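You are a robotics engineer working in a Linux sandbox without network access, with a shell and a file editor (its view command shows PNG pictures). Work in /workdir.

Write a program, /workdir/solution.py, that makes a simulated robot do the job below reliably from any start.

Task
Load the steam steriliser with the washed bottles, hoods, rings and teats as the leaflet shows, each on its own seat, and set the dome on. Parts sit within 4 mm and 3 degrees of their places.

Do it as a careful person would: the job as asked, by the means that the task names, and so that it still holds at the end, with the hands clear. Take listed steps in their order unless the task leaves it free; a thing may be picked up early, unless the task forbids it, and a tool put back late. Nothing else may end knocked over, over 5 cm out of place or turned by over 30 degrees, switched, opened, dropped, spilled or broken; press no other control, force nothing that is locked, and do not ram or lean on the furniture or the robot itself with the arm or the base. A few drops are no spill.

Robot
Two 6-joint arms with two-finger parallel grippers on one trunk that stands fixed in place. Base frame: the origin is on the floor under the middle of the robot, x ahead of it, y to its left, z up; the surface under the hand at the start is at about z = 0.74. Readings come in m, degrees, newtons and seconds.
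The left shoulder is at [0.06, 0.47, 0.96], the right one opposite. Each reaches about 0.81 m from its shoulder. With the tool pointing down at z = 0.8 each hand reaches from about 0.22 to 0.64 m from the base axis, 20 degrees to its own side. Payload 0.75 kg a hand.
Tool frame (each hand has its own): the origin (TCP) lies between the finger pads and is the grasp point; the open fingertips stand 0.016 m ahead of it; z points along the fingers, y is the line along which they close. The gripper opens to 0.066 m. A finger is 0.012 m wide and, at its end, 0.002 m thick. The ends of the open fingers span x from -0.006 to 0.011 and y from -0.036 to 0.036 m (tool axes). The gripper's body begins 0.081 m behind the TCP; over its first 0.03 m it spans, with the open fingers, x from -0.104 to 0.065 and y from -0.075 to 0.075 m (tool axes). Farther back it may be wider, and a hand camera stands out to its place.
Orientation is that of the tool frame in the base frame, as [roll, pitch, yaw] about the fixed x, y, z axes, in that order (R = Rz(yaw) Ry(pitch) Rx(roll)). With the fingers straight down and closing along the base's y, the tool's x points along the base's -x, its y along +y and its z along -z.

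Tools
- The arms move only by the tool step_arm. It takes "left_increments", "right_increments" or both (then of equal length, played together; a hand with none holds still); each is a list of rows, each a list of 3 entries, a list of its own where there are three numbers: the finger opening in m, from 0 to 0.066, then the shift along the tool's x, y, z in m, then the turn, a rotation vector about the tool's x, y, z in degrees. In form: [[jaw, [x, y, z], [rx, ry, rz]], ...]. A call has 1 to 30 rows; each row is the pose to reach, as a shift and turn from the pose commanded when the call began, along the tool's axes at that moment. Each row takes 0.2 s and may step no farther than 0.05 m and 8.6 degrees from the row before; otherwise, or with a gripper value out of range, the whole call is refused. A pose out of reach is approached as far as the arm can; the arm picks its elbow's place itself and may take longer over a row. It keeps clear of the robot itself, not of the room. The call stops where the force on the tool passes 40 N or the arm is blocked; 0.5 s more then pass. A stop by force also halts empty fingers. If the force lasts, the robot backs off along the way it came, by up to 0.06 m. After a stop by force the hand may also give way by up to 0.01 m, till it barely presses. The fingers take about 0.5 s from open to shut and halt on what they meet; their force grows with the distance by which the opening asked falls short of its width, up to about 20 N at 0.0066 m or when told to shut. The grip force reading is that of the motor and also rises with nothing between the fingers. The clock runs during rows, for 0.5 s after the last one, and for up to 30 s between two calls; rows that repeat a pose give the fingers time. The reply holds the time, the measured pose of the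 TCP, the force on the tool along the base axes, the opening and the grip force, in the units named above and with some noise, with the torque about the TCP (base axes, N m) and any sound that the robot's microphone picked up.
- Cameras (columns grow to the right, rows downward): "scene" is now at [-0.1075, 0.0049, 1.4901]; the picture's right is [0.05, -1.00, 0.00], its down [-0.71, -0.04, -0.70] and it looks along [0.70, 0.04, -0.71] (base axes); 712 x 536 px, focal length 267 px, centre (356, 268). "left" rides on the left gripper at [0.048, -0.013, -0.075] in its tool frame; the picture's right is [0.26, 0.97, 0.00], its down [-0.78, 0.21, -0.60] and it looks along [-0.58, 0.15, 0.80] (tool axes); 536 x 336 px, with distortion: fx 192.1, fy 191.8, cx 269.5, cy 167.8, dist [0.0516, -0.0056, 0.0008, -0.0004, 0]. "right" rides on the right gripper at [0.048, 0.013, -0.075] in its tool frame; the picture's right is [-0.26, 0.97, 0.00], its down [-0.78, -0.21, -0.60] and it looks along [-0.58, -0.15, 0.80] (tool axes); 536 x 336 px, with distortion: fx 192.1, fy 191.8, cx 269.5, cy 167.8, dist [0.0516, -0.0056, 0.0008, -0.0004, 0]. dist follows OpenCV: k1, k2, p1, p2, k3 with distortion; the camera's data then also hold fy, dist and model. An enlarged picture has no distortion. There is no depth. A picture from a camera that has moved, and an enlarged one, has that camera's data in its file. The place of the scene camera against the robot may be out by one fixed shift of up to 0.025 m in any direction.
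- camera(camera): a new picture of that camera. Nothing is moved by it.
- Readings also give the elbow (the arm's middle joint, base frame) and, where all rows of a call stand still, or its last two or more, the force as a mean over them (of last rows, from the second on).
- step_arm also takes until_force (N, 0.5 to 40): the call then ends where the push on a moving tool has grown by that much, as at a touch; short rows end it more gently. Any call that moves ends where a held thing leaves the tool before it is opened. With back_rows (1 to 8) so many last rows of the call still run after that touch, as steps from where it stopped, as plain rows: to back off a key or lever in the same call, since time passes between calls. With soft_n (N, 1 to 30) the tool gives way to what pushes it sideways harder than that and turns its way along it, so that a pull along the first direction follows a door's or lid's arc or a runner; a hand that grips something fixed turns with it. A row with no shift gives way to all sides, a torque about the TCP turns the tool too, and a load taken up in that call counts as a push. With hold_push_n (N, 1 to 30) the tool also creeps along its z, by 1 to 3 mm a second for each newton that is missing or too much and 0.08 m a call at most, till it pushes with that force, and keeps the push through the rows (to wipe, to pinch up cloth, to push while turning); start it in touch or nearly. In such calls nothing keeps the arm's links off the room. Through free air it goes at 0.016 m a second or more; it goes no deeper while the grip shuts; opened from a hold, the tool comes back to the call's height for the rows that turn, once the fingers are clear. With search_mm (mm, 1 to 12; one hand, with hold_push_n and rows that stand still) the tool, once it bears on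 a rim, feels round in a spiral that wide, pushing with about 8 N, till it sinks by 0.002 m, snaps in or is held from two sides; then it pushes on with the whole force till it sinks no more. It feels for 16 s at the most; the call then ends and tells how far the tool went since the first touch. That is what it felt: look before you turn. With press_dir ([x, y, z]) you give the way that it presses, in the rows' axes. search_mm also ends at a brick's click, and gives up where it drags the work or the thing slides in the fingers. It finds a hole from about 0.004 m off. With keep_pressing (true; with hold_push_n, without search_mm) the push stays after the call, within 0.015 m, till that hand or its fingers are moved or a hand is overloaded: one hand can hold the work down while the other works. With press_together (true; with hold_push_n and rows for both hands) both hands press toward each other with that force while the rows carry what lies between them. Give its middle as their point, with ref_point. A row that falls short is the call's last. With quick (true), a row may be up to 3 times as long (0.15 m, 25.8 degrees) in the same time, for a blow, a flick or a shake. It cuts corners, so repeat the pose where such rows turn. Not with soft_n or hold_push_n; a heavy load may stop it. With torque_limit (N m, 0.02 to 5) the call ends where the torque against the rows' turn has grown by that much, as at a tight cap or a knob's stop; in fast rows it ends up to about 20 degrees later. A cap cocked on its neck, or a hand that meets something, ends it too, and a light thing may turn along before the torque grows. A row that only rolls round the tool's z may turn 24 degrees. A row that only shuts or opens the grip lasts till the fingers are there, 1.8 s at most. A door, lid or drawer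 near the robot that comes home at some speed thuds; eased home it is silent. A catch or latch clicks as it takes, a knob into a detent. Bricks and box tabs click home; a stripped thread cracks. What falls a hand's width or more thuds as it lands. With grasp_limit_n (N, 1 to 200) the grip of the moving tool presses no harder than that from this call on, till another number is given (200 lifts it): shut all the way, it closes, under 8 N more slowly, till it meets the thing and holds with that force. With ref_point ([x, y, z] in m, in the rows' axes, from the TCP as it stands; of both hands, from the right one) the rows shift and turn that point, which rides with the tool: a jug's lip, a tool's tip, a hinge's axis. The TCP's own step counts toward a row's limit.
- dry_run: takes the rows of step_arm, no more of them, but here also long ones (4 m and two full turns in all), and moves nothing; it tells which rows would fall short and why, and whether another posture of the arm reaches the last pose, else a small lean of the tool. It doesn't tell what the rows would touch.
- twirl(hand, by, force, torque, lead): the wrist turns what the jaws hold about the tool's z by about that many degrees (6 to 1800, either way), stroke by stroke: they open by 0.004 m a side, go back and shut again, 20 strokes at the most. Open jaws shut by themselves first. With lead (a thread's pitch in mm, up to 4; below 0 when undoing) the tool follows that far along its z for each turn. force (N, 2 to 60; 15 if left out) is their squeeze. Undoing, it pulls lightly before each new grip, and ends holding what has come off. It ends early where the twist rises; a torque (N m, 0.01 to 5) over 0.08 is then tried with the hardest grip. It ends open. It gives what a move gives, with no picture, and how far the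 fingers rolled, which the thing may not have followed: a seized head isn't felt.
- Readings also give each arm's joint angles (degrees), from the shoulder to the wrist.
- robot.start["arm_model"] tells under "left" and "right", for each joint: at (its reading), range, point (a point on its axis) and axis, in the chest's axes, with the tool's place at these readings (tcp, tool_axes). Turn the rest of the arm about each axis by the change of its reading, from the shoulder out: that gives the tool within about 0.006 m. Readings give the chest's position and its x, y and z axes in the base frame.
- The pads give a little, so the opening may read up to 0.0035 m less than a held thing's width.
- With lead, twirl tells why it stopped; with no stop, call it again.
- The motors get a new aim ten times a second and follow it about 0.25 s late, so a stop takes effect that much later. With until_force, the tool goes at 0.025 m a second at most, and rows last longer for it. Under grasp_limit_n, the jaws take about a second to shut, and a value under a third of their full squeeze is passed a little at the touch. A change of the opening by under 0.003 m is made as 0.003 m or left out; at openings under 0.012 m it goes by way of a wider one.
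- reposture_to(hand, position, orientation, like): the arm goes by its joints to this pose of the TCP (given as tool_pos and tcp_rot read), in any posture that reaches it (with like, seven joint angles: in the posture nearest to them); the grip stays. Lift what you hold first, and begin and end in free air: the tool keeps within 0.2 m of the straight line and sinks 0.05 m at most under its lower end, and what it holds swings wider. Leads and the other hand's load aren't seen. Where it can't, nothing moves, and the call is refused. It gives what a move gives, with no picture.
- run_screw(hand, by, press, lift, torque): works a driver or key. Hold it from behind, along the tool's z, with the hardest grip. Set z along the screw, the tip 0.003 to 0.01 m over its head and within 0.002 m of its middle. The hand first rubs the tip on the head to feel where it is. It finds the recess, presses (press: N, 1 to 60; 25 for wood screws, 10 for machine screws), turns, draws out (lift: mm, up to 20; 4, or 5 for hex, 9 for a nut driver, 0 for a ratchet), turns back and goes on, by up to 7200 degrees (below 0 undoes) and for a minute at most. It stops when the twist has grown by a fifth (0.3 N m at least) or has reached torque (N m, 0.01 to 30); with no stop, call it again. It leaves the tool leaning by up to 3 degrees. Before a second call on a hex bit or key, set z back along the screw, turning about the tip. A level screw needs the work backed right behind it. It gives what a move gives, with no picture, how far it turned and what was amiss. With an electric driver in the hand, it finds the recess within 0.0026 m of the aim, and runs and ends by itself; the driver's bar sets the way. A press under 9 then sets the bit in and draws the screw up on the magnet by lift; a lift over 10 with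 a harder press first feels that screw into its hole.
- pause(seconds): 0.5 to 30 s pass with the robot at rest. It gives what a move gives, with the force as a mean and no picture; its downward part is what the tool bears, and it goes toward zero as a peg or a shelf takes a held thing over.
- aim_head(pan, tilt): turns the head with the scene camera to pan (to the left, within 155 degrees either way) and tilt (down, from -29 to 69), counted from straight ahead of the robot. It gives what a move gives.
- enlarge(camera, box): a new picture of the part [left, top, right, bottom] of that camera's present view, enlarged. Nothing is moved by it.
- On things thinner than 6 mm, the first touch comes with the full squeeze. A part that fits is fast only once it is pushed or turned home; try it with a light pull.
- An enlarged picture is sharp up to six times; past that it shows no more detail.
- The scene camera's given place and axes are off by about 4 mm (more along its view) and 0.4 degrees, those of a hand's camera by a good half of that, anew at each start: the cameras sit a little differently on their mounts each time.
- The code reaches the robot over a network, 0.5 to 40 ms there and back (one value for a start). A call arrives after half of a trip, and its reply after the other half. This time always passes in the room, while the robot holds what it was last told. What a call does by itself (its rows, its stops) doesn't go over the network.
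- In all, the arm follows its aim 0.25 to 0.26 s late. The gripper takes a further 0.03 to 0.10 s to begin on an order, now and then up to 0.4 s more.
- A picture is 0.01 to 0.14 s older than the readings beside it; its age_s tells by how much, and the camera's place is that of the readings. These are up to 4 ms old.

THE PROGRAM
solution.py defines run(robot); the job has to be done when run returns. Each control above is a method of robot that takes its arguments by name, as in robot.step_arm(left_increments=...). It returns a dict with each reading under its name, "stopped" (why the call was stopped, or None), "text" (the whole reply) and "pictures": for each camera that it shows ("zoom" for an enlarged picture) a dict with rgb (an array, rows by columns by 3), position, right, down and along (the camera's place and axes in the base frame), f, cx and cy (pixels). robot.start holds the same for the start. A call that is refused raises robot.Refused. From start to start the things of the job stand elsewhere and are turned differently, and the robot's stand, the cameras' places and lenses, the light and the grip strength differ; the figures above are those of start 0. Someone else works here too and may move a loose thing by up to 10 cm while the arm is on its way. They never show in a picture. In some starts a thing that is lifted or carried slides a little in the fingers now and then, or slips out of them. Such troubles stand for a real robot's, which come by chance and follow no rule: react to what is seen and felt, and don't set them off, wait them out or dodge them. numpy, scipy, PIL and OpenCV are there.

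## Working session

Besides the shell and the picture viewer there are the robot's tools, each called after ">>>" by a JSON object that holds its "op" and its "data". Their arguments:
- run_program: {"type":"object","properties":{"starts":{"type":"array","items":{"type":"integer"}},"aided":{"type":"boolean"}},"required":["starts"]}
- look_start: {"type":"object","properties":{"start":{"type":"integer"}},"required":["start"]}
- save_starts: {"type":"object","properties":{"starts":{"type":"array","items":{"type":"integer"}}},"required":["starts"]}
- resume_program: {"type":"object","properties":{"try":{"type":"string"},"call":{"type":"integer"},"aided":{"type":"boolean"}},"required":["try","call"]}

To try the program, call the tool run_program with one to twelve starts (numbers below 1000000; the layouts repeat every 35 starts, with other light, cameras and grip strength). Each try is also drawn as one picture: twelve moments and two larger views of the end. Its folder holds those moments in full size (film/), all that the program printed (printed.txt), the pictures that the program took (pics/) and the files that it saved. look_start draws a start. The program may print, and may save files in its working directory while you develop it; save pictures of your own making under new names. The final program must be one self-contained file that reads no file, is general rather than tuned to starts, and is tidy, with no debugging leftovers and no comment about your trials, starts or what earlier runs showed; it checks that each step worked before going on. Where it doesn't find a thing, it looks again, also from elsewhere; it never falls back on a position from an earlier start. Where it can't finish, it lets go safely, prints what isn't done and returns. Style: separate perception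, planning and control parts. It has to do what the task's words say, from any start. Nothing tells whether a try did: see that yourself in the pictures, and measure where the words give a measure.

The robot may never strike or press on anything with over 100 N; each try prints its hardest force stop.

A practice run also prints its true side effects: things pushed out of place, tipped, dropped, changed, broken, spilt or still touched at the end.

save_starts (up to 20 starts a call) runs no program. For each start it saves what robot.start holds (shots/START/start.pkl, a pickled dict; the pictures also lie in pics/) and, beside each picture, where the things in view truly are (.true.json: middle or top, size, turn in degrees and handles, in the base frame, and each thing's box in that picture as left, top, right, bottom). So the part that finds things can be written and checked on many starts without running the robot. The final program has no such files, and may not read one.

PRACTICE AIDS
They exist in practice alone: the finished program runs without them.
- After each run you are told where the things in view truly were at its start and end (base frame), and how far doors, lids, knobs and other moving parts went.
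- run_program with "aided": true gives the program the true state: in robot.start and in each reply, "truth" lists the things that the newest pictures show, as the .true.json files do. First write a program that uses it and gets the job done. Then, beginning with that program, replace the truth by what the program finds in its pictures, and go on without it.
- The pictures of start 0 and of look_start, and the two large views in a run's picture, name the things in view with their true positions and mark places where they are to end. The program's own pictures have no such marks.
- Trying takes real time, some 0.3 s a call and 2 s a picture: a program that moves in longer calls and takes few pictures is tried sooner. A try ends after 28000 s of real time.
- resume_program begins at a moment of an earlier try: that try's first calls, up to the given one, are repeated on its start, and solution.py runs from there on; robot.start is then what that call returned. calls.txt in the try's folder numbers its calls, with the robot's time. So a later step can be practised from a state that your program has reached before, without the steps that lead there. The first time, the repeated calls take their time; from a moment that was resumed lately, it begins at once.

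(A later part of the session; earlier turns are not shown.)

```bash
cd /workdir && diff runs/013_start0/solution.py <(cat src/*.py) | head -150; cat runs/013_start0/trace.txt | head -150
```

```text
139c139
< GREEN, PURPLE, LILAC, AMBER, WHITE, DARK, BRIGHT, LINE = range(8)
---
> GREEN, PURPLE, LILAC, AMBER, SLATE, WHITE, DARK, BRIGHT, LINE = range(9)
144a145
>     [-1.0, 0.0, 1.0, 0.30],
1019,1020d1019
< 
< 
1183,1184d1181
< 
< 
1193a1191
> SHARES = (0.4, 0.8, 1.0)
1206c1204,1205
<     STILL = 0.04        # a joint with less than this to go keeps its command
---
>     STILL = 0.03        # a joint with less than this to go keeps its command
>     FINE = np.array([0.5 * MM, 0.5 * MM, 1.0 * MM, 0.7, 0.7, 1.0])      # errors of a pose that count as equally bad
1245,1249c1244,1245
<     def follow(self, path, pace=SLOW):
<         """Go through the poses in straight lines, leading each joint by its friction."""
<         path = [self.tool.place, *path]
<         steps = [difference(end, start) for start, end in zip(path, path[1:])]
<         rows = np.cumsum([0] + [max(norm(step[:3]) / pace[0], norm(step[3:]) / pace[1], 1e-6) for step in steps])
---
>     def drive(self, targets):
>         """Go through rows of joint angles, leading each joint by its friction."""
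1252,1254c1248
<         for progress in np.interp(eased(rows[-1]), rows, np.arange(len(path))):
<             leg = min(int(progress), len(steps) - 1)
<             joints = self.chain.joints(self.reading_for(twisted(path[leg], steps[leg] * (progress - leg))))
---
>         for joints in targets:
1262a1257,1279
>     def follow(self, path, pace=SLOW):
>         """Go through the poses in straight lines."""
>         path = [self.tool.place, *path]
>         steps = [difference(end, start) for start, end in zip(path, path[1:])]
>         rows = np.cumsum([0] + [max(norm(step[:3]) / pace[0], norm(step[3:]) / pace[1], 1e-6) for step in steps])
>         shares = np.interp(eased(rows[-1]), rows, np.arange(len(path)))
>         legs = np.minimum(shares.astype(int), len(steps) - 1)
>         self.drive([self.chain.joints(self.reading_for(twisted(path[leg], steps[leg] * (share - leg))))
>                     for leg, share in zip(legs, shares)])
> 
>     def nudge(self, frame, goal):
>         """Make a short move with the joints that promise the least error, as each one that turns adds its scatter."""
>         links = self.chain.links(self.joints)
>         axes = self.chain.joint_axes(links)
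>         slopes = np.c_[np.cross(np.radians(axes), frame.position - links[:6, :3, 3]), axes].T / self.FINE[:, None]
>         wanted = difference(goal, frame.place) / self.FINE
>         options = []
>         for chosen in itertools.product((0, 1), repeat=6):
>             change = np.linalg.solve((slopes * chosen).T @ (slopes * chosen) + 0.1 * np.eye(6), (slopes * chosen).T @ wanted)
>             options.append((norm(wanted - slopes @ change) ** 2 + norm(slopes * chosen * Friction.SCATTER) ** 2, change))
>         change = min(options[1:], key=lambda option: option[0])[1]
>         self.drive([self.joints + share * change for share in SHARES])
> 
1285c1302,1305
<             self.follow([goal @ inverse(frame.place) @ self.tool.place])
---
>             if np.all(miss(frame.place, goal) < [5, 15, 3, 3]):
>                 self.nudge(frame, goal)
>             else:
>                 self.follow([goal @ inverse(frame.place) @ self.tool.place])
1314,1315d1333
< 
< 
1456,1607d1473
< 
< 
< # ---- development hooks (not part of the final program)
< import pickle, time
< np.set_printoptions(precision=4, suppress=True, linewidth=170)
< LOG = []
< class Recorder:
<     def __init__(s, robot):
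<         s._r = robot; s.start = robot.start; s.Refused = robot.Refused; s.n = 0; s.clock = 0; s.truth = robot.start.get('truth')
<     def __getattr__(s, name):
<         def call(**kw):
<             r = getattr(s._r, name)(**kw); s.n += 1; s.clock = r.get('clock', s.clock); s.last = r
<             if r.get('truth'): s.truth = r['truth']
<             LOG.append(('call', s.n, name, kw, {k: (v if k != 'pictures' else {c: {a: b for a, b in d.items() if a != 'rgb'} for c, d in v.items()}) for k, v in r.items()}))
<             return r
<         return call
< def draw(picture, things, others, scale=1.5, gamma=0.7, cover=True):
<     im = (255 * (np.clip(picture.rgb[:, :, ::-1], 0, 255) / 255.) ** gamma).astype('uint8')
<     if cover:
<         c, _ = cv2.findContours(picture.covered, cv2.RETR_LIST, cv2.CHAIN_APPROX_NONE); cv2.drawContours(im, c, -1, (0, 160, 0), 1)
<     im = cv2.resize(im, None, fx=scale, fy=scale, interpolation=cv2.INTER_CUBIC)
<     for t in things:
<         o = Outline(picture, t, others)
<         if not len(o): continue
<         off, sure = o.match(2)
<         for i, px in enumerate(o.pixels):
<             c = (0, 0, 255) if sure[i] < 0.4 else (255, 0, 0) if abs(off[i]) < 1.2 else (0, 255, 255)
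<             cv2.circle(im, tuple((((px + 0.5) * scale - 0.5) * 8).astype(int).tolist()), 8, c, -1, cv2.LINE_AA, 3)
<     return im
< NAMES = {'steriliser': 'steriliser', 'rack': 'rack', 'hood': 'hood', 'bottle': 'bottle', 'ring': 'ring', 'teat': 'teat', 'dome': 'dome'}
< def versus_truth(things, truth):
<     if not truth: return
<     S = [t for t in truth if 'steriliser' in t['name'] and 'dome' not in t['name']]
<     own = [t for t in things if t.kind is STERILISER]
<     off = own[0].position[:2] - S[0]['centre'][:2] if S and own else np.zeros(2)
<     print('world offset', (off * 1000).round(1))
<     for t in things:
<         c = [u for u in truth if t.kind.name in u['name']]
<         if not c: print('  ', t.kind.name, t.position); continue
<         u = min(c, key=lambda u: norm(t.position[:2] - off - u['centre'][:2]))
<         print('  ', t.kind.name, t.position, 'err', ((t.position[:2] - off - u['centre'][:2]) * 1000).round(1), 'yaw', round(bearing(t.place[:3, 0]), 1), u['yaw'] + 90)
< 
< 
< # ---- development tracing (not part of the final program)
< import traceback
< STATE = {'robot': None, 'count': 0, 'limit': 99, 'pics': True}
< _print = print
< def print(*a):
<     with open('trace.txt', 'a') as f: _print(*a, file=f)
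<     if a and isinstance(a[0], str) and not a[0].startswith('['): _print(*a)
< def tag(): return '[%d %.0fs]' % (STATE['robot'].n, STATE['robot'].clock)
< def fm(v, k=1): return '(' + ' '.join('%.*f' % (k, x) for x in v) + ')'
< def tw(d): return fm(np.r_[d[:3] * 1000, d[3:]])
< _locate = locate
< LAST = {}
< def locate(frame, unknowns, picture, shown, others):
<     LAST['prev'] = LAST.get('fit'); LAST['fit'] = _locate(frame, unknowns, picture, shown, others); LAST['U'] = unknowns
<     return LAST['fit']
< def snapshot(eyes):
<     return dict(things=[(t.kind.name, t.place.copy(), [a.side for a in eyes.arms if a.tool is t.parent]) for t in eyes.room],
<                 arms={a.side: (a.tool.place.copy(), a.camera.local.copy(), a.reading.copy(), a.opening) for a in eyes.arms}, scene=eyes.scene_camera.place.copy())
< def patch(cls, name):
<     def deco(f):
<         old = getattr(cls, name); setattr(cls, name, lambda *a, **k: f(old, *a, **k))
<     return deco
< @patch(Eyes, 'orient')
< def _(old, self, arm, picture, landmarks):
<     before = arm.tool.place; ok = old(self, arm, picture, landmarks); f = LAST['fit']
<     print(tag(), '  orient', arm.side[0], ok, 'sup %.2f n %d chi %.1f' % (support(f), sum(f.found.values()), norm(f.change)), tw(difference(f.local, before)), 'sd', tw(np.sqrt(np.diag(LAST['U'] @ f.covariance @ LAST['U'].T))))
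<     LOG.append(('state', STATE['robot'].n, 'orient', snapshot(self)))
<     LAST['pic'] = picture
<     return ok
< @patch(Eyes, 'refit')
< def _(old, self, thing, picture, unknowns, *a, **k):
<     before = thing.place; ok = old(self, thing, picture, unknowns, *a, **k); f = LAST['fit']
<     after = f.local if thing.parent is None else thing.parent.place @ f.local
<     print(tag(), '  refit', thing.kind.name, 'held' if any(a.held is thing for a in self.arms) else '', 'scene' if picture.camera is self.scene_camera else '', ok, 'sup %.2f n %d chi %.1f' % (support(f), sum(f.found.values()), norm(f.change)), tw(difference(after, before)), 'sd', fm(np.sqrt(np.diag(f.covariance)) * np.linalg.norm(unknowns * np.c_[[1e3, 1e3, 1e3, 1, 1, 1]], axis=0)))
<     LOG.append(('state', STATE['robot'].n, 'refit', snapshot(self)))
<     if STATE['pics']: cv2.imwrite('v%03d.jpg' % STATE['robot'].n, draw(picture, self.room, self.room, 1.5 if picture.size[0] < 600 else 1))
<     return ok
< @patch(Arm, 'bring')
[1 4s]   travel l True sigma 21.8 left (-0.2 0.5 2.8 1.1 0.1 0.3)
[2 10s]   travel r True sigma 21.6 left (3.8 -0.2 3.4 -1.4 0.0 0.0)
[8 10s]   refit steriliser  scene True sup 0.90 n 988 chi 0.7 (-0.5 0.3 0.4 0.3 0.1 0.1) sd (0.4 0.1 0.4 0.1 0.1 0.1)
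[8 10s] SURVEY 19 
[8 10s] PICK hood left tilt 56 yaws -80 -90 (0.515 0.473 0.744) -> (0.550 0.056 0.800)
[9 20s]   travel l True sigma 29.9 left (-0.5 4.8 -106.7 -0.2 0.1 0.4)
[10 20s]   orient l True sup 0.69 n 1324 chi 1.9 (-0.3 6.8 -4.7 4.2 0.6 -1.5) sd (0.4 0.2 0.2 0.0 0.1 0.0)
[10 20s]   refit hood   True sup 0.59 n 27 chi 0.1 (-0.2 0.2 0.2 0.0 0.0 0.0) sd (0.4 0.8 1.8)
[11 23s]   travel l True sigma 6.7 left (0.4 8.6 -93.7 0.2 -0.4 1.1)
[12 23s]   orient l True sup 0.68 n 802 chi 0.8 (-1.3 0.4 -0.2 -0.0 0.6 -0.5) sd (0.3 0.2 0.1 0.0 0.1 0.1)
[13 25s]   bring 1 calls, z 129.4 left (-1.2 -0.3 0.5 -0.1 0.1 -0.3) F [6.2, 3.0, -2.5] jaw 61.1
[15 29s]   bring 2 calls, z 35.8 left (-0.2 0.3 0.5 -0.0 -0.4 -0.1) F [-0.2, 0.3, 1.5] jaw 61.1
[16 29s]   orient l True sup 0.75 n 372 chi 0.8 (-0.2 0.4 -0.8 -0.1 0.1 -0.0) sd (0.2 0.2 0.1 0.1 0.1 0.0)
[16 29s]   refit hood   True sup 0.77 n 34 chi 0.1 (0.1 0.2 -0.0 0.0 0.0 0.0) sd (0.2 0.7 0.3)
[17 31s]   jaw 0 {'grasp_limit_n': 10} -> 0.0485 9.7
[19 33s]   orient l True sup 0.62 n 339 chi 1.7 (-0.3 0.1 0.5 0.0 -0.0 -0.1) sd (0.2 0.2 0.1 0.1 0.0 0.0)
[19 33s]   refit hood held  True sup 0.89 n 39 chi 1.0 (-0.6 -0.7 -0.5 0.5 0.7 -0.0) sd (0.2 0.2 0.7 1.0 0.6 0.8)
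[19 33s] PUT hood grip error (-1.3 0.2 -0.2 0.1 0.5 0.1)
[20 40s]   travel l True sigma 8.4 left (-2.1 -3.8 -127.0 -0.4 0.3 -0.1)
[21 40s]   orient l True sup 0.65 n 271 chi 1.1 (-2.4 -1.8 2.4 -0.6 0.3 -0.2) sd (0.5 0.8 0.3 0.0 0.1 0.1)
[21 40s]   refit hood held  True sup 0.84 n 37 chi 0.6 (-0.1 0.9 0.3 0.4 -0.0 -0.0) sd (0.2 0.2 0.6 1.1 0.5 0.8)
[23 42s]   bring 2 calls, z 189.9 left (-0.8 -1.1 1.8 -0.1 0.0 -0.0) F [8.1, -4.5, -1.0] jaw 48.5
[25 46s]   bring 2 calls, z 71.2 left (0.6 0.7 0.3 0.1 -0.1 -0.1) F [0.6, -0.6, 2.0] jaw 48.5
[26 46s]   orient l True sup 0.68 n 225 chi 1.5 (-0.4 -0.2 0.6 -0.3 -0.1 -0.0) sd (0.1 0.2 0.1 0.1 0.1 0.1)
[26 46s]   refit hood held  True sup 0.72 n 23 chi 0.5 (-0.2 0.0 -0.0 -0.0 -0.3 0.0) sd (0.3 0.5 1.0 1.1 0.6 0.9)
[27 48s]   bring 1 calls, z 71.2 left (0.3 -0.7 0.8 0.1 -0.0 0.1) F [-7.9, 3.8, 2.4] jaw 48.5
[28 48s]   orient l True sup 0.64 n 214 chi 1.1 (-0.2 0.2 -0.2 -0.0 -0.0 0.0) sd (0.1 0.1 0.1 0.1 0.1 0.1)
[28 48s]   refit hood held  True sup 0.88 n 30 chi 0.4 (-0.4 0.1 0.1 -0.3 0.3 0.0) sd (0.3 0.4 0.9 1.1 0.6 0.9)
[29 49s]   bring 1 calls, z 61.7 left (-0.1 -0.3 -0.5 -0.2 0.3 0.2) F [-6.6, 2.8, 2.0] jaw 48.5
[30 49s]   orient l True sup 0.62 n 187 chi 1.6 (0.4 0.0 0.3 0.0 0.0 0.1) sd (0.1 0.1 0.1 0.1 0.1 0.1)
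[30 49s]   refit hood held  True sup 0.88 n 28 chi 0.3 (-0.0 0.3 0.2 -0.1 0.2 -0.0) sd (0.3 0.4 0.9 1.1 0.6 0.8)
[31 50s]   jaw 0.061 {} -> 0.0614 0.0
[32 50s]   orient l True sup 0.63 n 188 chi 0.7 (0.0 0.0 -0.1 0.0 -0.0 0.0) sd (0.1 0.1 0.1 0.1 0.1 0.1)
[32 50s] REST hood True level 0.84 askew 0.81 n 31 (0.9 0.3 0.2 0.0) askew (0.6 0.5 0.8 0.0)
[33 53s]   travel l True sigma 0.5 left (1.0 0.0 -53.0 -0.1 -0.1 0.2)
[33 53s] PICK hood left tilt 50 yaws -40 -0 (0.520 0.400 0.744) -> (0.478 -0.015 0.800)
[34 59s]   travel l True sigma 3.7 left (2.3 1.8 -2.1 0.5 -0.4 0.4)
[35 59s]   orient l True sup 0.83 n 472 chi 0.5 (0.3 -0.5 -0.0 0.2 -0.0 -0.1) sd (0.1 0.1 0.2 0.1 0.1 0.0)
[35 59s]   refit hood   True sup 0.82 n 36 chi 0.1 (-0.1 0.2 0.2 0.0 0.0 0.0) sd (0.8 0.6 1.4)
[36 62s]   travel l True sigma 2.9 left (1.1 1.8 -45.9 -0.2 -0.6 -0.2)
[37 62s]   orient l True sup 0.86 n 370 chi 1.3 (-1.2 -0.8 -0.8 0.5 0.3 -0.4) sd (0.2 0.3 0.1 0.1 0.1 0.1)
[38 63s]   bring 1 calls, z 81.7 left (0.9 -0.4 0.1 0.2 -0.2 0.0) F [-4.5, -1.4, 1.4] jaw 61.4
[40 66s]   bring 2 calls, z 36.6 left (0.2 -0.3 1.4 -0.5 -0.3 -0.1) F [-4.7, -0.9, 1.8] jaw 61.4
[41 66s]   orient l True sup 0.87 n 271 chi 0.9 (-0.2 0.3 0.0 -0.0 -0.2 0.0) sd (0.1 0.3 0.1 0.1 0.1 0.1)
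[41 66s]   refit hood   True sup 0.86 n 38 chi 0.3 (-0.5 0.0 0.1 0.0 0.0 0.0) sd (0.5 0.4 0.4)
[42 67s]   bring 1 calls, z 36.7 left (0.6 0.6 -0.5 0.1 -0.2 0.4) F [-0.5, 0.0, -2.6] jaw 61.4
[43 69s]   jaw 0 {'grasp_limit_n': 10} -> 0.0477 8.9
[45 71s]   orient l True sup 0.85 n 285 chi 0.6 (-0.0 0.0 0.2 0.0 -0.0 0.0) sd (0.1 0.2 0.1 0.0 0.1 0.1)
[45 71s]   refit hood held  True sup 0.93 n 41 chi 1.0 (-0.4 -0.6 -0.2 0.4 1.0 0.0) sd (0.1 0.2 0.6 1.0 0.5 0.9)
[45 71s] PUT hood grip error (1.2 -0.3 0.9 -0.1 1.0 -0.8)
[47 79s]   travel l True sigma 4.6 left (-2.8 -1.5 -125.8 -1.1 0.6 0.4)
[48 79s]   orient l True sup 0.82 n 271 chi 0.8 (-0.8 -0.1 1.8 -0.2 0.0 0.1) sd (0.3 0.2 0.2 0.1 0.1 0.1)
[48 79s]   refit hood held  False sup 0.48 n 21 chi 0.5 (0.7 0.0 -0.2 0.2 -0.9 -0.0) sd (0.1 0.2 0.7 1.0 0.6 0.9)
[48 79s]   refit hood held  True sup 0.48 n 21 chi 0.3 (0.9 0.1 -0.3 0.2 -1.0 -0.0) sd (0.1 0.2 0.8 1.0 0.6 0.9)
[49 80s]   bring 1 calls, z 187.6 left (-1.7 -0.7 -3.6 -0.4 0.3 0.0) F [2.1, -3.4, -2.9] jaw 47.7
[53 87s]   bring 4 calls, z 71.2 left (0.5 0.2 -0.1 0.1 0.0 0.2) F [5.7, -10.4, -3.9] jaw 47.7
[54 87s]   orient l True sup 0.77 n 304 chi 0.7 (-0.5 -0.3 -0.2 0.0 -0.0 -0.1) sd (0.1 0.1 0.1 0.0 0.1 0.0)
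[54 87s]   refit hood held  True sup 0.84 n 37 chi 0.6 (-0.8 0.2 0.2 0.2 1.1 0.0) sd (0.2 0.2 0.8 1.1 0.6 1.0)
[58 91s]   bring 4 calls, z 71.2 left (-1.3 0.3 -0.9 0.2 0.1 -0.3) F [-4.4, 7.9, 1.2] jaw 47.7
[59 91s]   orient l True sup 0.81 n 309 chi 0.9 (-0.1 -0.2 0.1 0.0 -0.0 0.0) sd (0.1 0.1 0.1 0.0 0.1 0.0)
[59 91s]   refit hood held  True sup 0.86 n 38 chi 0.3 (-0.2 -0.2 0.1 -0.1 0.0 -0.0) sd (0.2 0.2 0.7 1.1 0.5 1.0)
[62 94s]   bring 3 calls, z 61.7 left (-0.3 -0.7 0.7 -0.0 -0.3 -0.0) F [-2.7, 5.0, 1.1] jaw 47.7
[63 94s]   orient l True sup 0.73 n 255 chi 1.0 (-0.1 0.1 -0.2 0.0 -0.0 -0.1) sd (0.1 0.1 0.1 0.0 0.1 0.0)
[63 94s]   refit hood held  True sup 0.66 n 29 chi 0.6 (0.2 0.2 -0.2 -0.0 1.0 0.0) sd (0.2 0.2 0.8 1.0 0.7 0.9)
[65 97s]   bring 2 calls, z 61.7 left (0.6 0.5 -0.1 -0.0 0.1 0.0) F [-4.5, 8.7, 1.2] jaw 47.7
[66 97s]   orient l True sup 0.75 n 263 chi 0.8 (-0.1 0.2 0.2 0.0 0.0 0.0) sd (0.1 0.1 0.1 0.0 0.1 0.0)
[66 97s]   refit hood held  True sup 0.82 n 36 chi 0.3 (-0.4 0.1 -0.0 0.1 0.7 0.0) sd (0.2 0.2 0.8 1.0 0.6 0.9)
[67 98s]   jaw 0.061 {} -> 0.0607 0.1
[68 98s]   orient l True sup 0.74 n 279 chi 0.8 (0.1 -0.1 0.0 -0.0 -0.0 0.0) sd (0.1 0.1 0.1 0.0 0.1 0.0)
[68 98s] REST hood True level 0.86 askew 0.89 n 44 (1.4 0.1 0.1 0.0) askew (1.0 1.2 2.7 0.0)
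[69 100s]   travel l True sigma 0.6 left (0.6 0.3 -48.8 0.1 -0.2 -0.1)
[69 100s] PICK hood left tilt 30 yaws -50 -90 (0.525 0.326 0.744) -> (0.479 0.128 0.800)
[70 107s]   travel l True sigma 1.3 left (2.4 2.5 -4.3 0.8 0.1 -0.5)
[71 107s]   orient l True sup 0.82 n 379 chi 0.4 (-0.1 0.0 -0.1 0.1 0.0 0.1) sd (0.1 0.2 0.1 0.1 0.1 0.0)
[71 107s]   refit hood   True sup 0.84 n 37 chi 0.1 (0.1 0.2 0.1 0.0 0.0 0.0) sd (0.8 0.7 1.4)
[72 109s]   travel l True sigma 1.1 left (0.1 0.9 -41.2 0.3 -0.2 -0.0)
[73 109s]   orient l True sup 0.84 n 287 chi 0.4 (-0.2 0.1 -0.2 -0.0 0.0 -0.0) sd (0.2 0.2 0.1 0.1 0.1 0.1)
[74 110s]   bring 1 calls, z 79.2 left (-0.4 -0.6 -0.8 -0.2 0.0 -0.0) F [5.6, -0.2, -3.7] jaw 60.7
[75 112s]   bring 1 calls, z 38.2 left (-0.3 0.8 -0.9 0.4 0.0 -0.3) F [1.1, 0.3, 1.9] jaw 60.7
[76 112s]   orient l True sup 0.90 n 232 chi 0.6 (0.1 0.0 0.2 0.1 -0.0 -0.0) sd (0.1 0.2 0.1 0.1 0.1 0.1)
[76 112s]   refit hood   True sup 0.90 n 38 chi 0.1 (0.0 -0.1 0.3 0.0 0.0 0.0) sd (0.4 0.4 0.7)
[77 114s]   jaw 0 {'grasp_limit_n': 10} -> 0.0481 9.3
[79 116s]   orient l True sup 0.88 n 226 chi 0.8 (-0.1 0.2 -0.1 0.0 0.1 -0.0) sd (0.1 0.2 0.1 0.1 0.1 0.1)
[79 116s]   refit hood held  True sup 0.86 n 36 chi 0.6 (-0.4 0.5 0.2 1.0 0.9 -0.0) sd (0.1 0.2 0.8 1.0 0.8 1.1)
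[79 116s] PUT hood grip error (1.3 0.4 -0.6 -0.0 1.5 0.4)
[80 120s]   travel l True sigma 1.3 left (-0.8 -1.7 -19.9 -0.5 0.4 -0.2)
[81 120s]   orient l True sup 0.72 n 456 chi 0.6 (0.2 0.0 0.2 -0.1 0.0 0.0) sd (0.1 0.1 0.1 0.1 0.1 0.1)
[81 120s]   refit hood held  True sup 0.81 n 34 chi 0.4 (-0.1 -0.1 -0.1 0.3 0.4 0.0) sd (0.2 0.3 0.8 0.9 0.8 1.1)
[82 121s]   bring 1 calls, z 80.3 left (-1.3 -1.0 0.1 -0.4 0.2 -0.1) F [7.0, -2.5, -2.8] jaw 48.1
[83 122s]   bring 1 calls, z 71.2 left (0.0 -0.2 0.5 -0.3 0.1 0.1) F [-0.4, 1.1, 2.0] jaw 48.1
[84 122s]   orient l True sup 0.70 n 420 chi 0.5 (-0.0 -0.1 -0.1 0.0 0.0 0.0) sd (0.1 0.1 0.1 0.1 0.1 0.1)
[84 122s]   refit hood held  True sup 0.81 n 34 chi 0.2 (-0.1 -0.1 -0.2 0.0 0.2 0.0) sd (0.2 0.3 0.9 1.0 0.8 1.1)
[85 124s]   bring 1 calls, z 61.7 left (-0.3 0.8 -0.7 0.1 -0.1 -0.1) F [1.5, -0.9, 3.6] jaw 48.1
[86 124s]   orient l True sup 0.73 n 420 chi 0.7 (-0.0 0.3 0.1 0.0 0.0 0.0) sd (0.1 0.1 0.1 0.1 0.1 0.1)
[86 124s]   refit hood held  True sup 0.76 n 32 chi 0.2 (0.1 0.1 -0.1 0.3 0.0 -0.0) sd (0.1 0.2 0.7 0.9 0.7 1.1)
[87 125s]   jaw 0.061 {} -> 0.0611 0.0
[88 125s]   orient l True sup 0.75 n 497 chi 0.7 (0.0 -0.0 0.0 -0.0 -0.0 0.0) sd (0.1 0.1 0.1 0.0 0.0 0.1)
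[88 125s] REST hood True level 0.86 askew 0.83 n 42 (0.9 0.3 0.2 0.0) askew (0.4 0.2 1.2 0.0)
[89 127s]   travel l True sigma 0.5 left (-0.9 0.3 -30.8 0.1 0.2 0.1)
[89 127s] PICK hood left tilt 30 yaws 0 -0 (0.530 0.252 0.744) -> (0.407 0.057 0.800)
[90 132s]   travel l True sigma 1.7 left (0.7 1.4 -2.1 -0.1 -0.2 0.6)
[91 132s]   orient l True sup 0.88 n 396 chi 0.6 (-0.4 -0.3 -0.4 -0.1 0.0 -0.1) sd (0.1 0.1 0.1 0.1 0.1 0.1)
[91 132s]   refit hood   True sup 0.82 n 36 chi 0.2 (-0.1 -0.3 0.3 0.0 0.0 0.0) sd (1.2 0.3 1.6)
[92 134s]   travel l True sigma 1.2 left (0.3 -0.7 -42.7 0.2 -0.3 -0.2)
[93 134s]   orient l True sup 0.72 n 163 chi 0.8 (-0.3 0.0 0.1 0.1 0.0 0.1) sd (0.3 0.3 0.2 0.1 0.2 0.1)
[94 135s]   bring 1 calls, z 81.2 left (0.1 0.0 -0.2 -0.0 -0.0 -0.0) F [-5.0, 3.4, 1.6] jaw 61.1
[95 138s]   bring 1 calls, z 38.4 left (0.1 1.2 -0.0 0.1 -0.2 0.3) F [-0.2, 0.0, 2.4] jaw 61.1
[96 138s]   orient l True sup 0.86 n 121 chi 0.4 (-0.0 -0.0 -0.1 -0.0 -0.1 0.0) sd (0.1 0.2 0.2 0.1 0.1 0.1)
[96 138s]   refit hood   True sup 0.93 n 39 chi 0.3 (-0.4 0.2 0.4 0.0 0.0 0.0) sd (0.5 0.2 0.7)
[97 139s]   bring 1 calls, z 38.8 left (-0.3 0.4 0.6 0.1 0.3 0.0) F [5.2, -3.6, -4.2] jaw 61.1
[98 141s]   jaw 0 {'grasp_limit_n': 10} -> 0.0485 9.3
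[100 142s]   orient l True sup 0.86 n 89 chi 0.8 (0.2 0.2 -0.2 0.0 0.0 -0.0) sd (0.2 0.3 0.2 0.1 0.1 0.1)
[100 142s]   refit hood held  True sup 0.88 n 37 chi 0.5 (-0.6 -0.0 -0.2 -0.0 1.1 -0.0) sd (0.2 0.2 1.0 1.0 1.1 1.1)
[100 142s] PUT hood grip error (-0.3 -0.1 -0.6 -0.0 1.3 0.1)
[101 146s]   travel l True sigma 1.3 left (-2.6 -0.3 -61.2 -0.4 0.9 -0.1)
[102 146s]   orient l True sup 0.91 n 821 chi 0.6 (0.2 0.1 0.2 -0.1 0.1 0.0) sd (0.1 0.1 0.1 0.0 0.1 0.0)
[102 146s]   refit hood held  True sup 0.81 n 34 chi 0.7 (0.6 -0.2 -0.6 0.3 -0.1 0.0) sd (0.2 0.2 0.7 0.9 0.9 1.1)
[103 148s]   bring 1 calls, z 120.9 left (-0.8 -0.2 0.7 0.0 0.3 -0.2) F [4.5, -7.5, -1.7] jaw 48.5
[106 152s]   bring 3 calls, z 71.2 left (0.6 0.4 0.2 0.0 -0.1 -0.3) F [3.2, -5.1, -2.4] jaw 48.5
[107 152s]   orient l True sup 0.81 n 544 chi 0.7 (0.0 0.0 0.1 0.0 -0.1 -0.0) sd (0.1 0.1 0.1 0.0 0.1 0.0)
[107 152s]   refit hood held  True sup 0.88 n 37 chi 0.6 (-0.5 0.2 0.2 -0.0 1.0 0.0) sd (0.2 0.3 0.8 1.0 0.8 1.1)
[109 154s]   bring 2 calls, z 61.7 left (-0.2 0.9 -0.2 0.1 0.1 -0.1) F [3.2, -5.5, -3.0] jaw 48.5
[110 154s]   orient l True sup 0.81 n 512 chi 0.6 (-0.1 -0.1 0.1 -0.0 -0.0 0.0) sd (0.1 0.1 0.1 0.0 0.1 0.0)
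[110 154s]   refit hood held  True sup 0.90 n 38 chi 0.2 (0.2 -0.0 -0.0 -0.2 -0.2 0.0) sd (0.2 0.2 0.9 1.0 0.8 1.1)
[111 156s]   jaw 0.061 {} -> 0.0607 0.1
[112 156s]   orient l True sup 0.80 n 556 chi 1.0 (0.0 -0.1 -0.1 -0.0 -0.0 -0.0) sd (0.1 0.1 0.1 0.0 0.0 0.0)
[112 156s] REST hood True level 0.88 askew 0.93 n 42 (0.9 0.2 0.2 0.0) askew (1.1 0.1 1.3 0.0)
[113 158s]   travel l True sigma 0.5 left (0.8 -1.2 -29.1 0.1 0.2 -0.2)
[115 165s]   travel l True sigma 2.6 left (-0.3 1.3 2.5 1.3 0.4 0.6)
[121 165s] SURVEY 19 ste 762/836 0.0|dom 284/297 0.0|rac 508/647 0.0|rin 88/98 0.0|rin 87/97 0.0|rin 89/97 0.0|rin 91/97 0.0|tea 80/98 0.1|tea 80/96 0.1|tea 86/98 0.0|tea 85/98 0.1|bot 88/110 0.1|bot 93/107 0.0|bot 85/108 0.1|bot 88/108 0.0|hoo* 34/44 0.3|hoo* 39/50 0.2|hoo* 30/38 1.1|hoo* 36/44 0.0
[121 165s] PICK bottle left tilt 30 yaws -40 -30 (0.597 0.479 0.744) -> (0.529 0.006 0.800)
[122 171s]   travel l True sigma 1.3 left (0.2 6.7 -9.1 0.6 -0.2 0.5)
[123 171s]   orient l True sup 0.87 n 118 chi 0.3 (0.2 0.1 -0.0 0.0 0.0 0.0) sd (0.6 0.5 0.5 0.1 0.2 0.1)
[123 171s]   refit bottle   True sup 0.80 n 76 chi 0.1 (0.3 0.1 -0.2 0.0 0.0 0.0) sd (0.6 0.4 0.9)
[124 173s]   travel l True sigma 1.0 left (-0.7 0.5 -34.2 -0.0 0.0 0.1)
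[125 173s]   orient l True sup 0.93 n 100 chi 0.3 (0.1 0.1 0.0 -0.0 0.0 0.0) sd (0.4 0.5 0.5 0.1 0.2 0.1)
[126 174s]   bring 1 calls, z 126.1 left (0.1 1.5 1.1 0.1 -0.0 0.1) F [7.2, 1.7, -1.1] jaw 64.8
[129 178s]   bring 3 calls, z 91.9 left (0.8 0.8 1.0 -0.2 -0.3 0.0) F [0.9, 0.5, 1.5] jaw 64.8
[130 178s]   orient l True sup 0.89 n 58 chi 0.3 (-0.1 0.0 -0.2 -0.0 0.0 -0.0) sd (0.4 0.5 0.4 0.1 0.2 0.2)
[130 178s]   refit bottle   True sup 0.88 n 75 chi 0.2 (-0.2 -0.2 0.0 0.0 0.0 0.0) sd (0.2 0.2 0.2)
[131 180s]   jaw 0 {'grasp_limit_n': 12} -> 0.0503 11.1
[133 182s]   orient l True sup 0.81 n 113 chi 0.4 (0.1 0.0 0.2 -0.0 0.0 0.0) sd (0.4 0.5 0.5 0.1 0.2 0.1)
[133 182s]   refit bottle held  True sup 0.89 n 63 chi 0.9 (-0.3 -0.1 -0.5 0.3 0.0 -0.0) sd (0.3 0.2 1.3 1.0 0.9 1.2)
[133 182s] PUT bottle grip error (-1.9 0.6 -1.5 -0.1 -0.1 0.2)
[134 189s]   travel l True sigma 1.4 left (-2.9 -0.6 -66.5 0.1 0.8 -0.1)
[135 189s]   orient l True sup 0.87 n 184 chi 0.6 (0.3 -0.2 -0.6 -0.0 -0.1 0.0) sd (0.7 0.4 0.6 0.1 0.2 0.1)
[135 189s]   refit bottle held  True sup 0.90 n 64 chi 0.1 (0.1 0.1 -0.1 0.1 0.0 0.0) sd (0.3 0.2 1.3 1.0 0.9 1.2)
[137 191s]   bring 2 calls, z 126.1 left (-1.3 -1.1 1.6 -0.2 0.2 -0.2) F [10.2, -11.7, 0.6] jaw 50.3
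[138 192s]   bring 1 calls, z 118.2 left (0.2 0.5 0.1 0.1 0.0 -0.1) F [11.3, -11.4, 0.8] jaw 50.3
[139 192s]   orient l True sup 0.83 n 189 chi 0.5 (0.0 0.1 0.0 -0.0 -0.0 -0.1) sd (0.5 0.3 0.5 0.1 0.1 0.1)
```

```bash
cd /workdir && ls runs/013_start0 | head -20; ls runs/013_start0/s*.jpg runs/013_start8/s*.jpg; ls runs/013_start0/film
```

```text
calls.txt
film
film.png
log.pkl
pics
printed.txt
s008.jpg
s121.jpg
s235.jpg
s293.jpg
s402.jpg
s525.jpg
s592.jpg
solution.py
trace.txt
v008.jpg
v010.jpg
v016.jpg
v019.jpg
v021.jpg
runs/013_start0/s008.jpg
runs/013_start0/s121.jpg
runs/013_start0/s235.jpg
runs/013_start0/s293.jpg
runs/013_start0/s402.jpg
runs/013_start0/s525.jpg
runs/013_start0/s592.jpg
runs/013_start8/s010.jpg
runs/013_start8/s135.jpg
runs/013_start8/s260.jpg
runs/013_start8/s302.jpg
00_0s.png
01_40s.png
02_79s.png
03_100s.png
04_132s.png
05_171s.png
06_245s.png
07_305s.png
08_382s.png
09_474s.png
10_656s.png
11_729s.png
```

View /workdir/runs/013_start0/s008.jpg

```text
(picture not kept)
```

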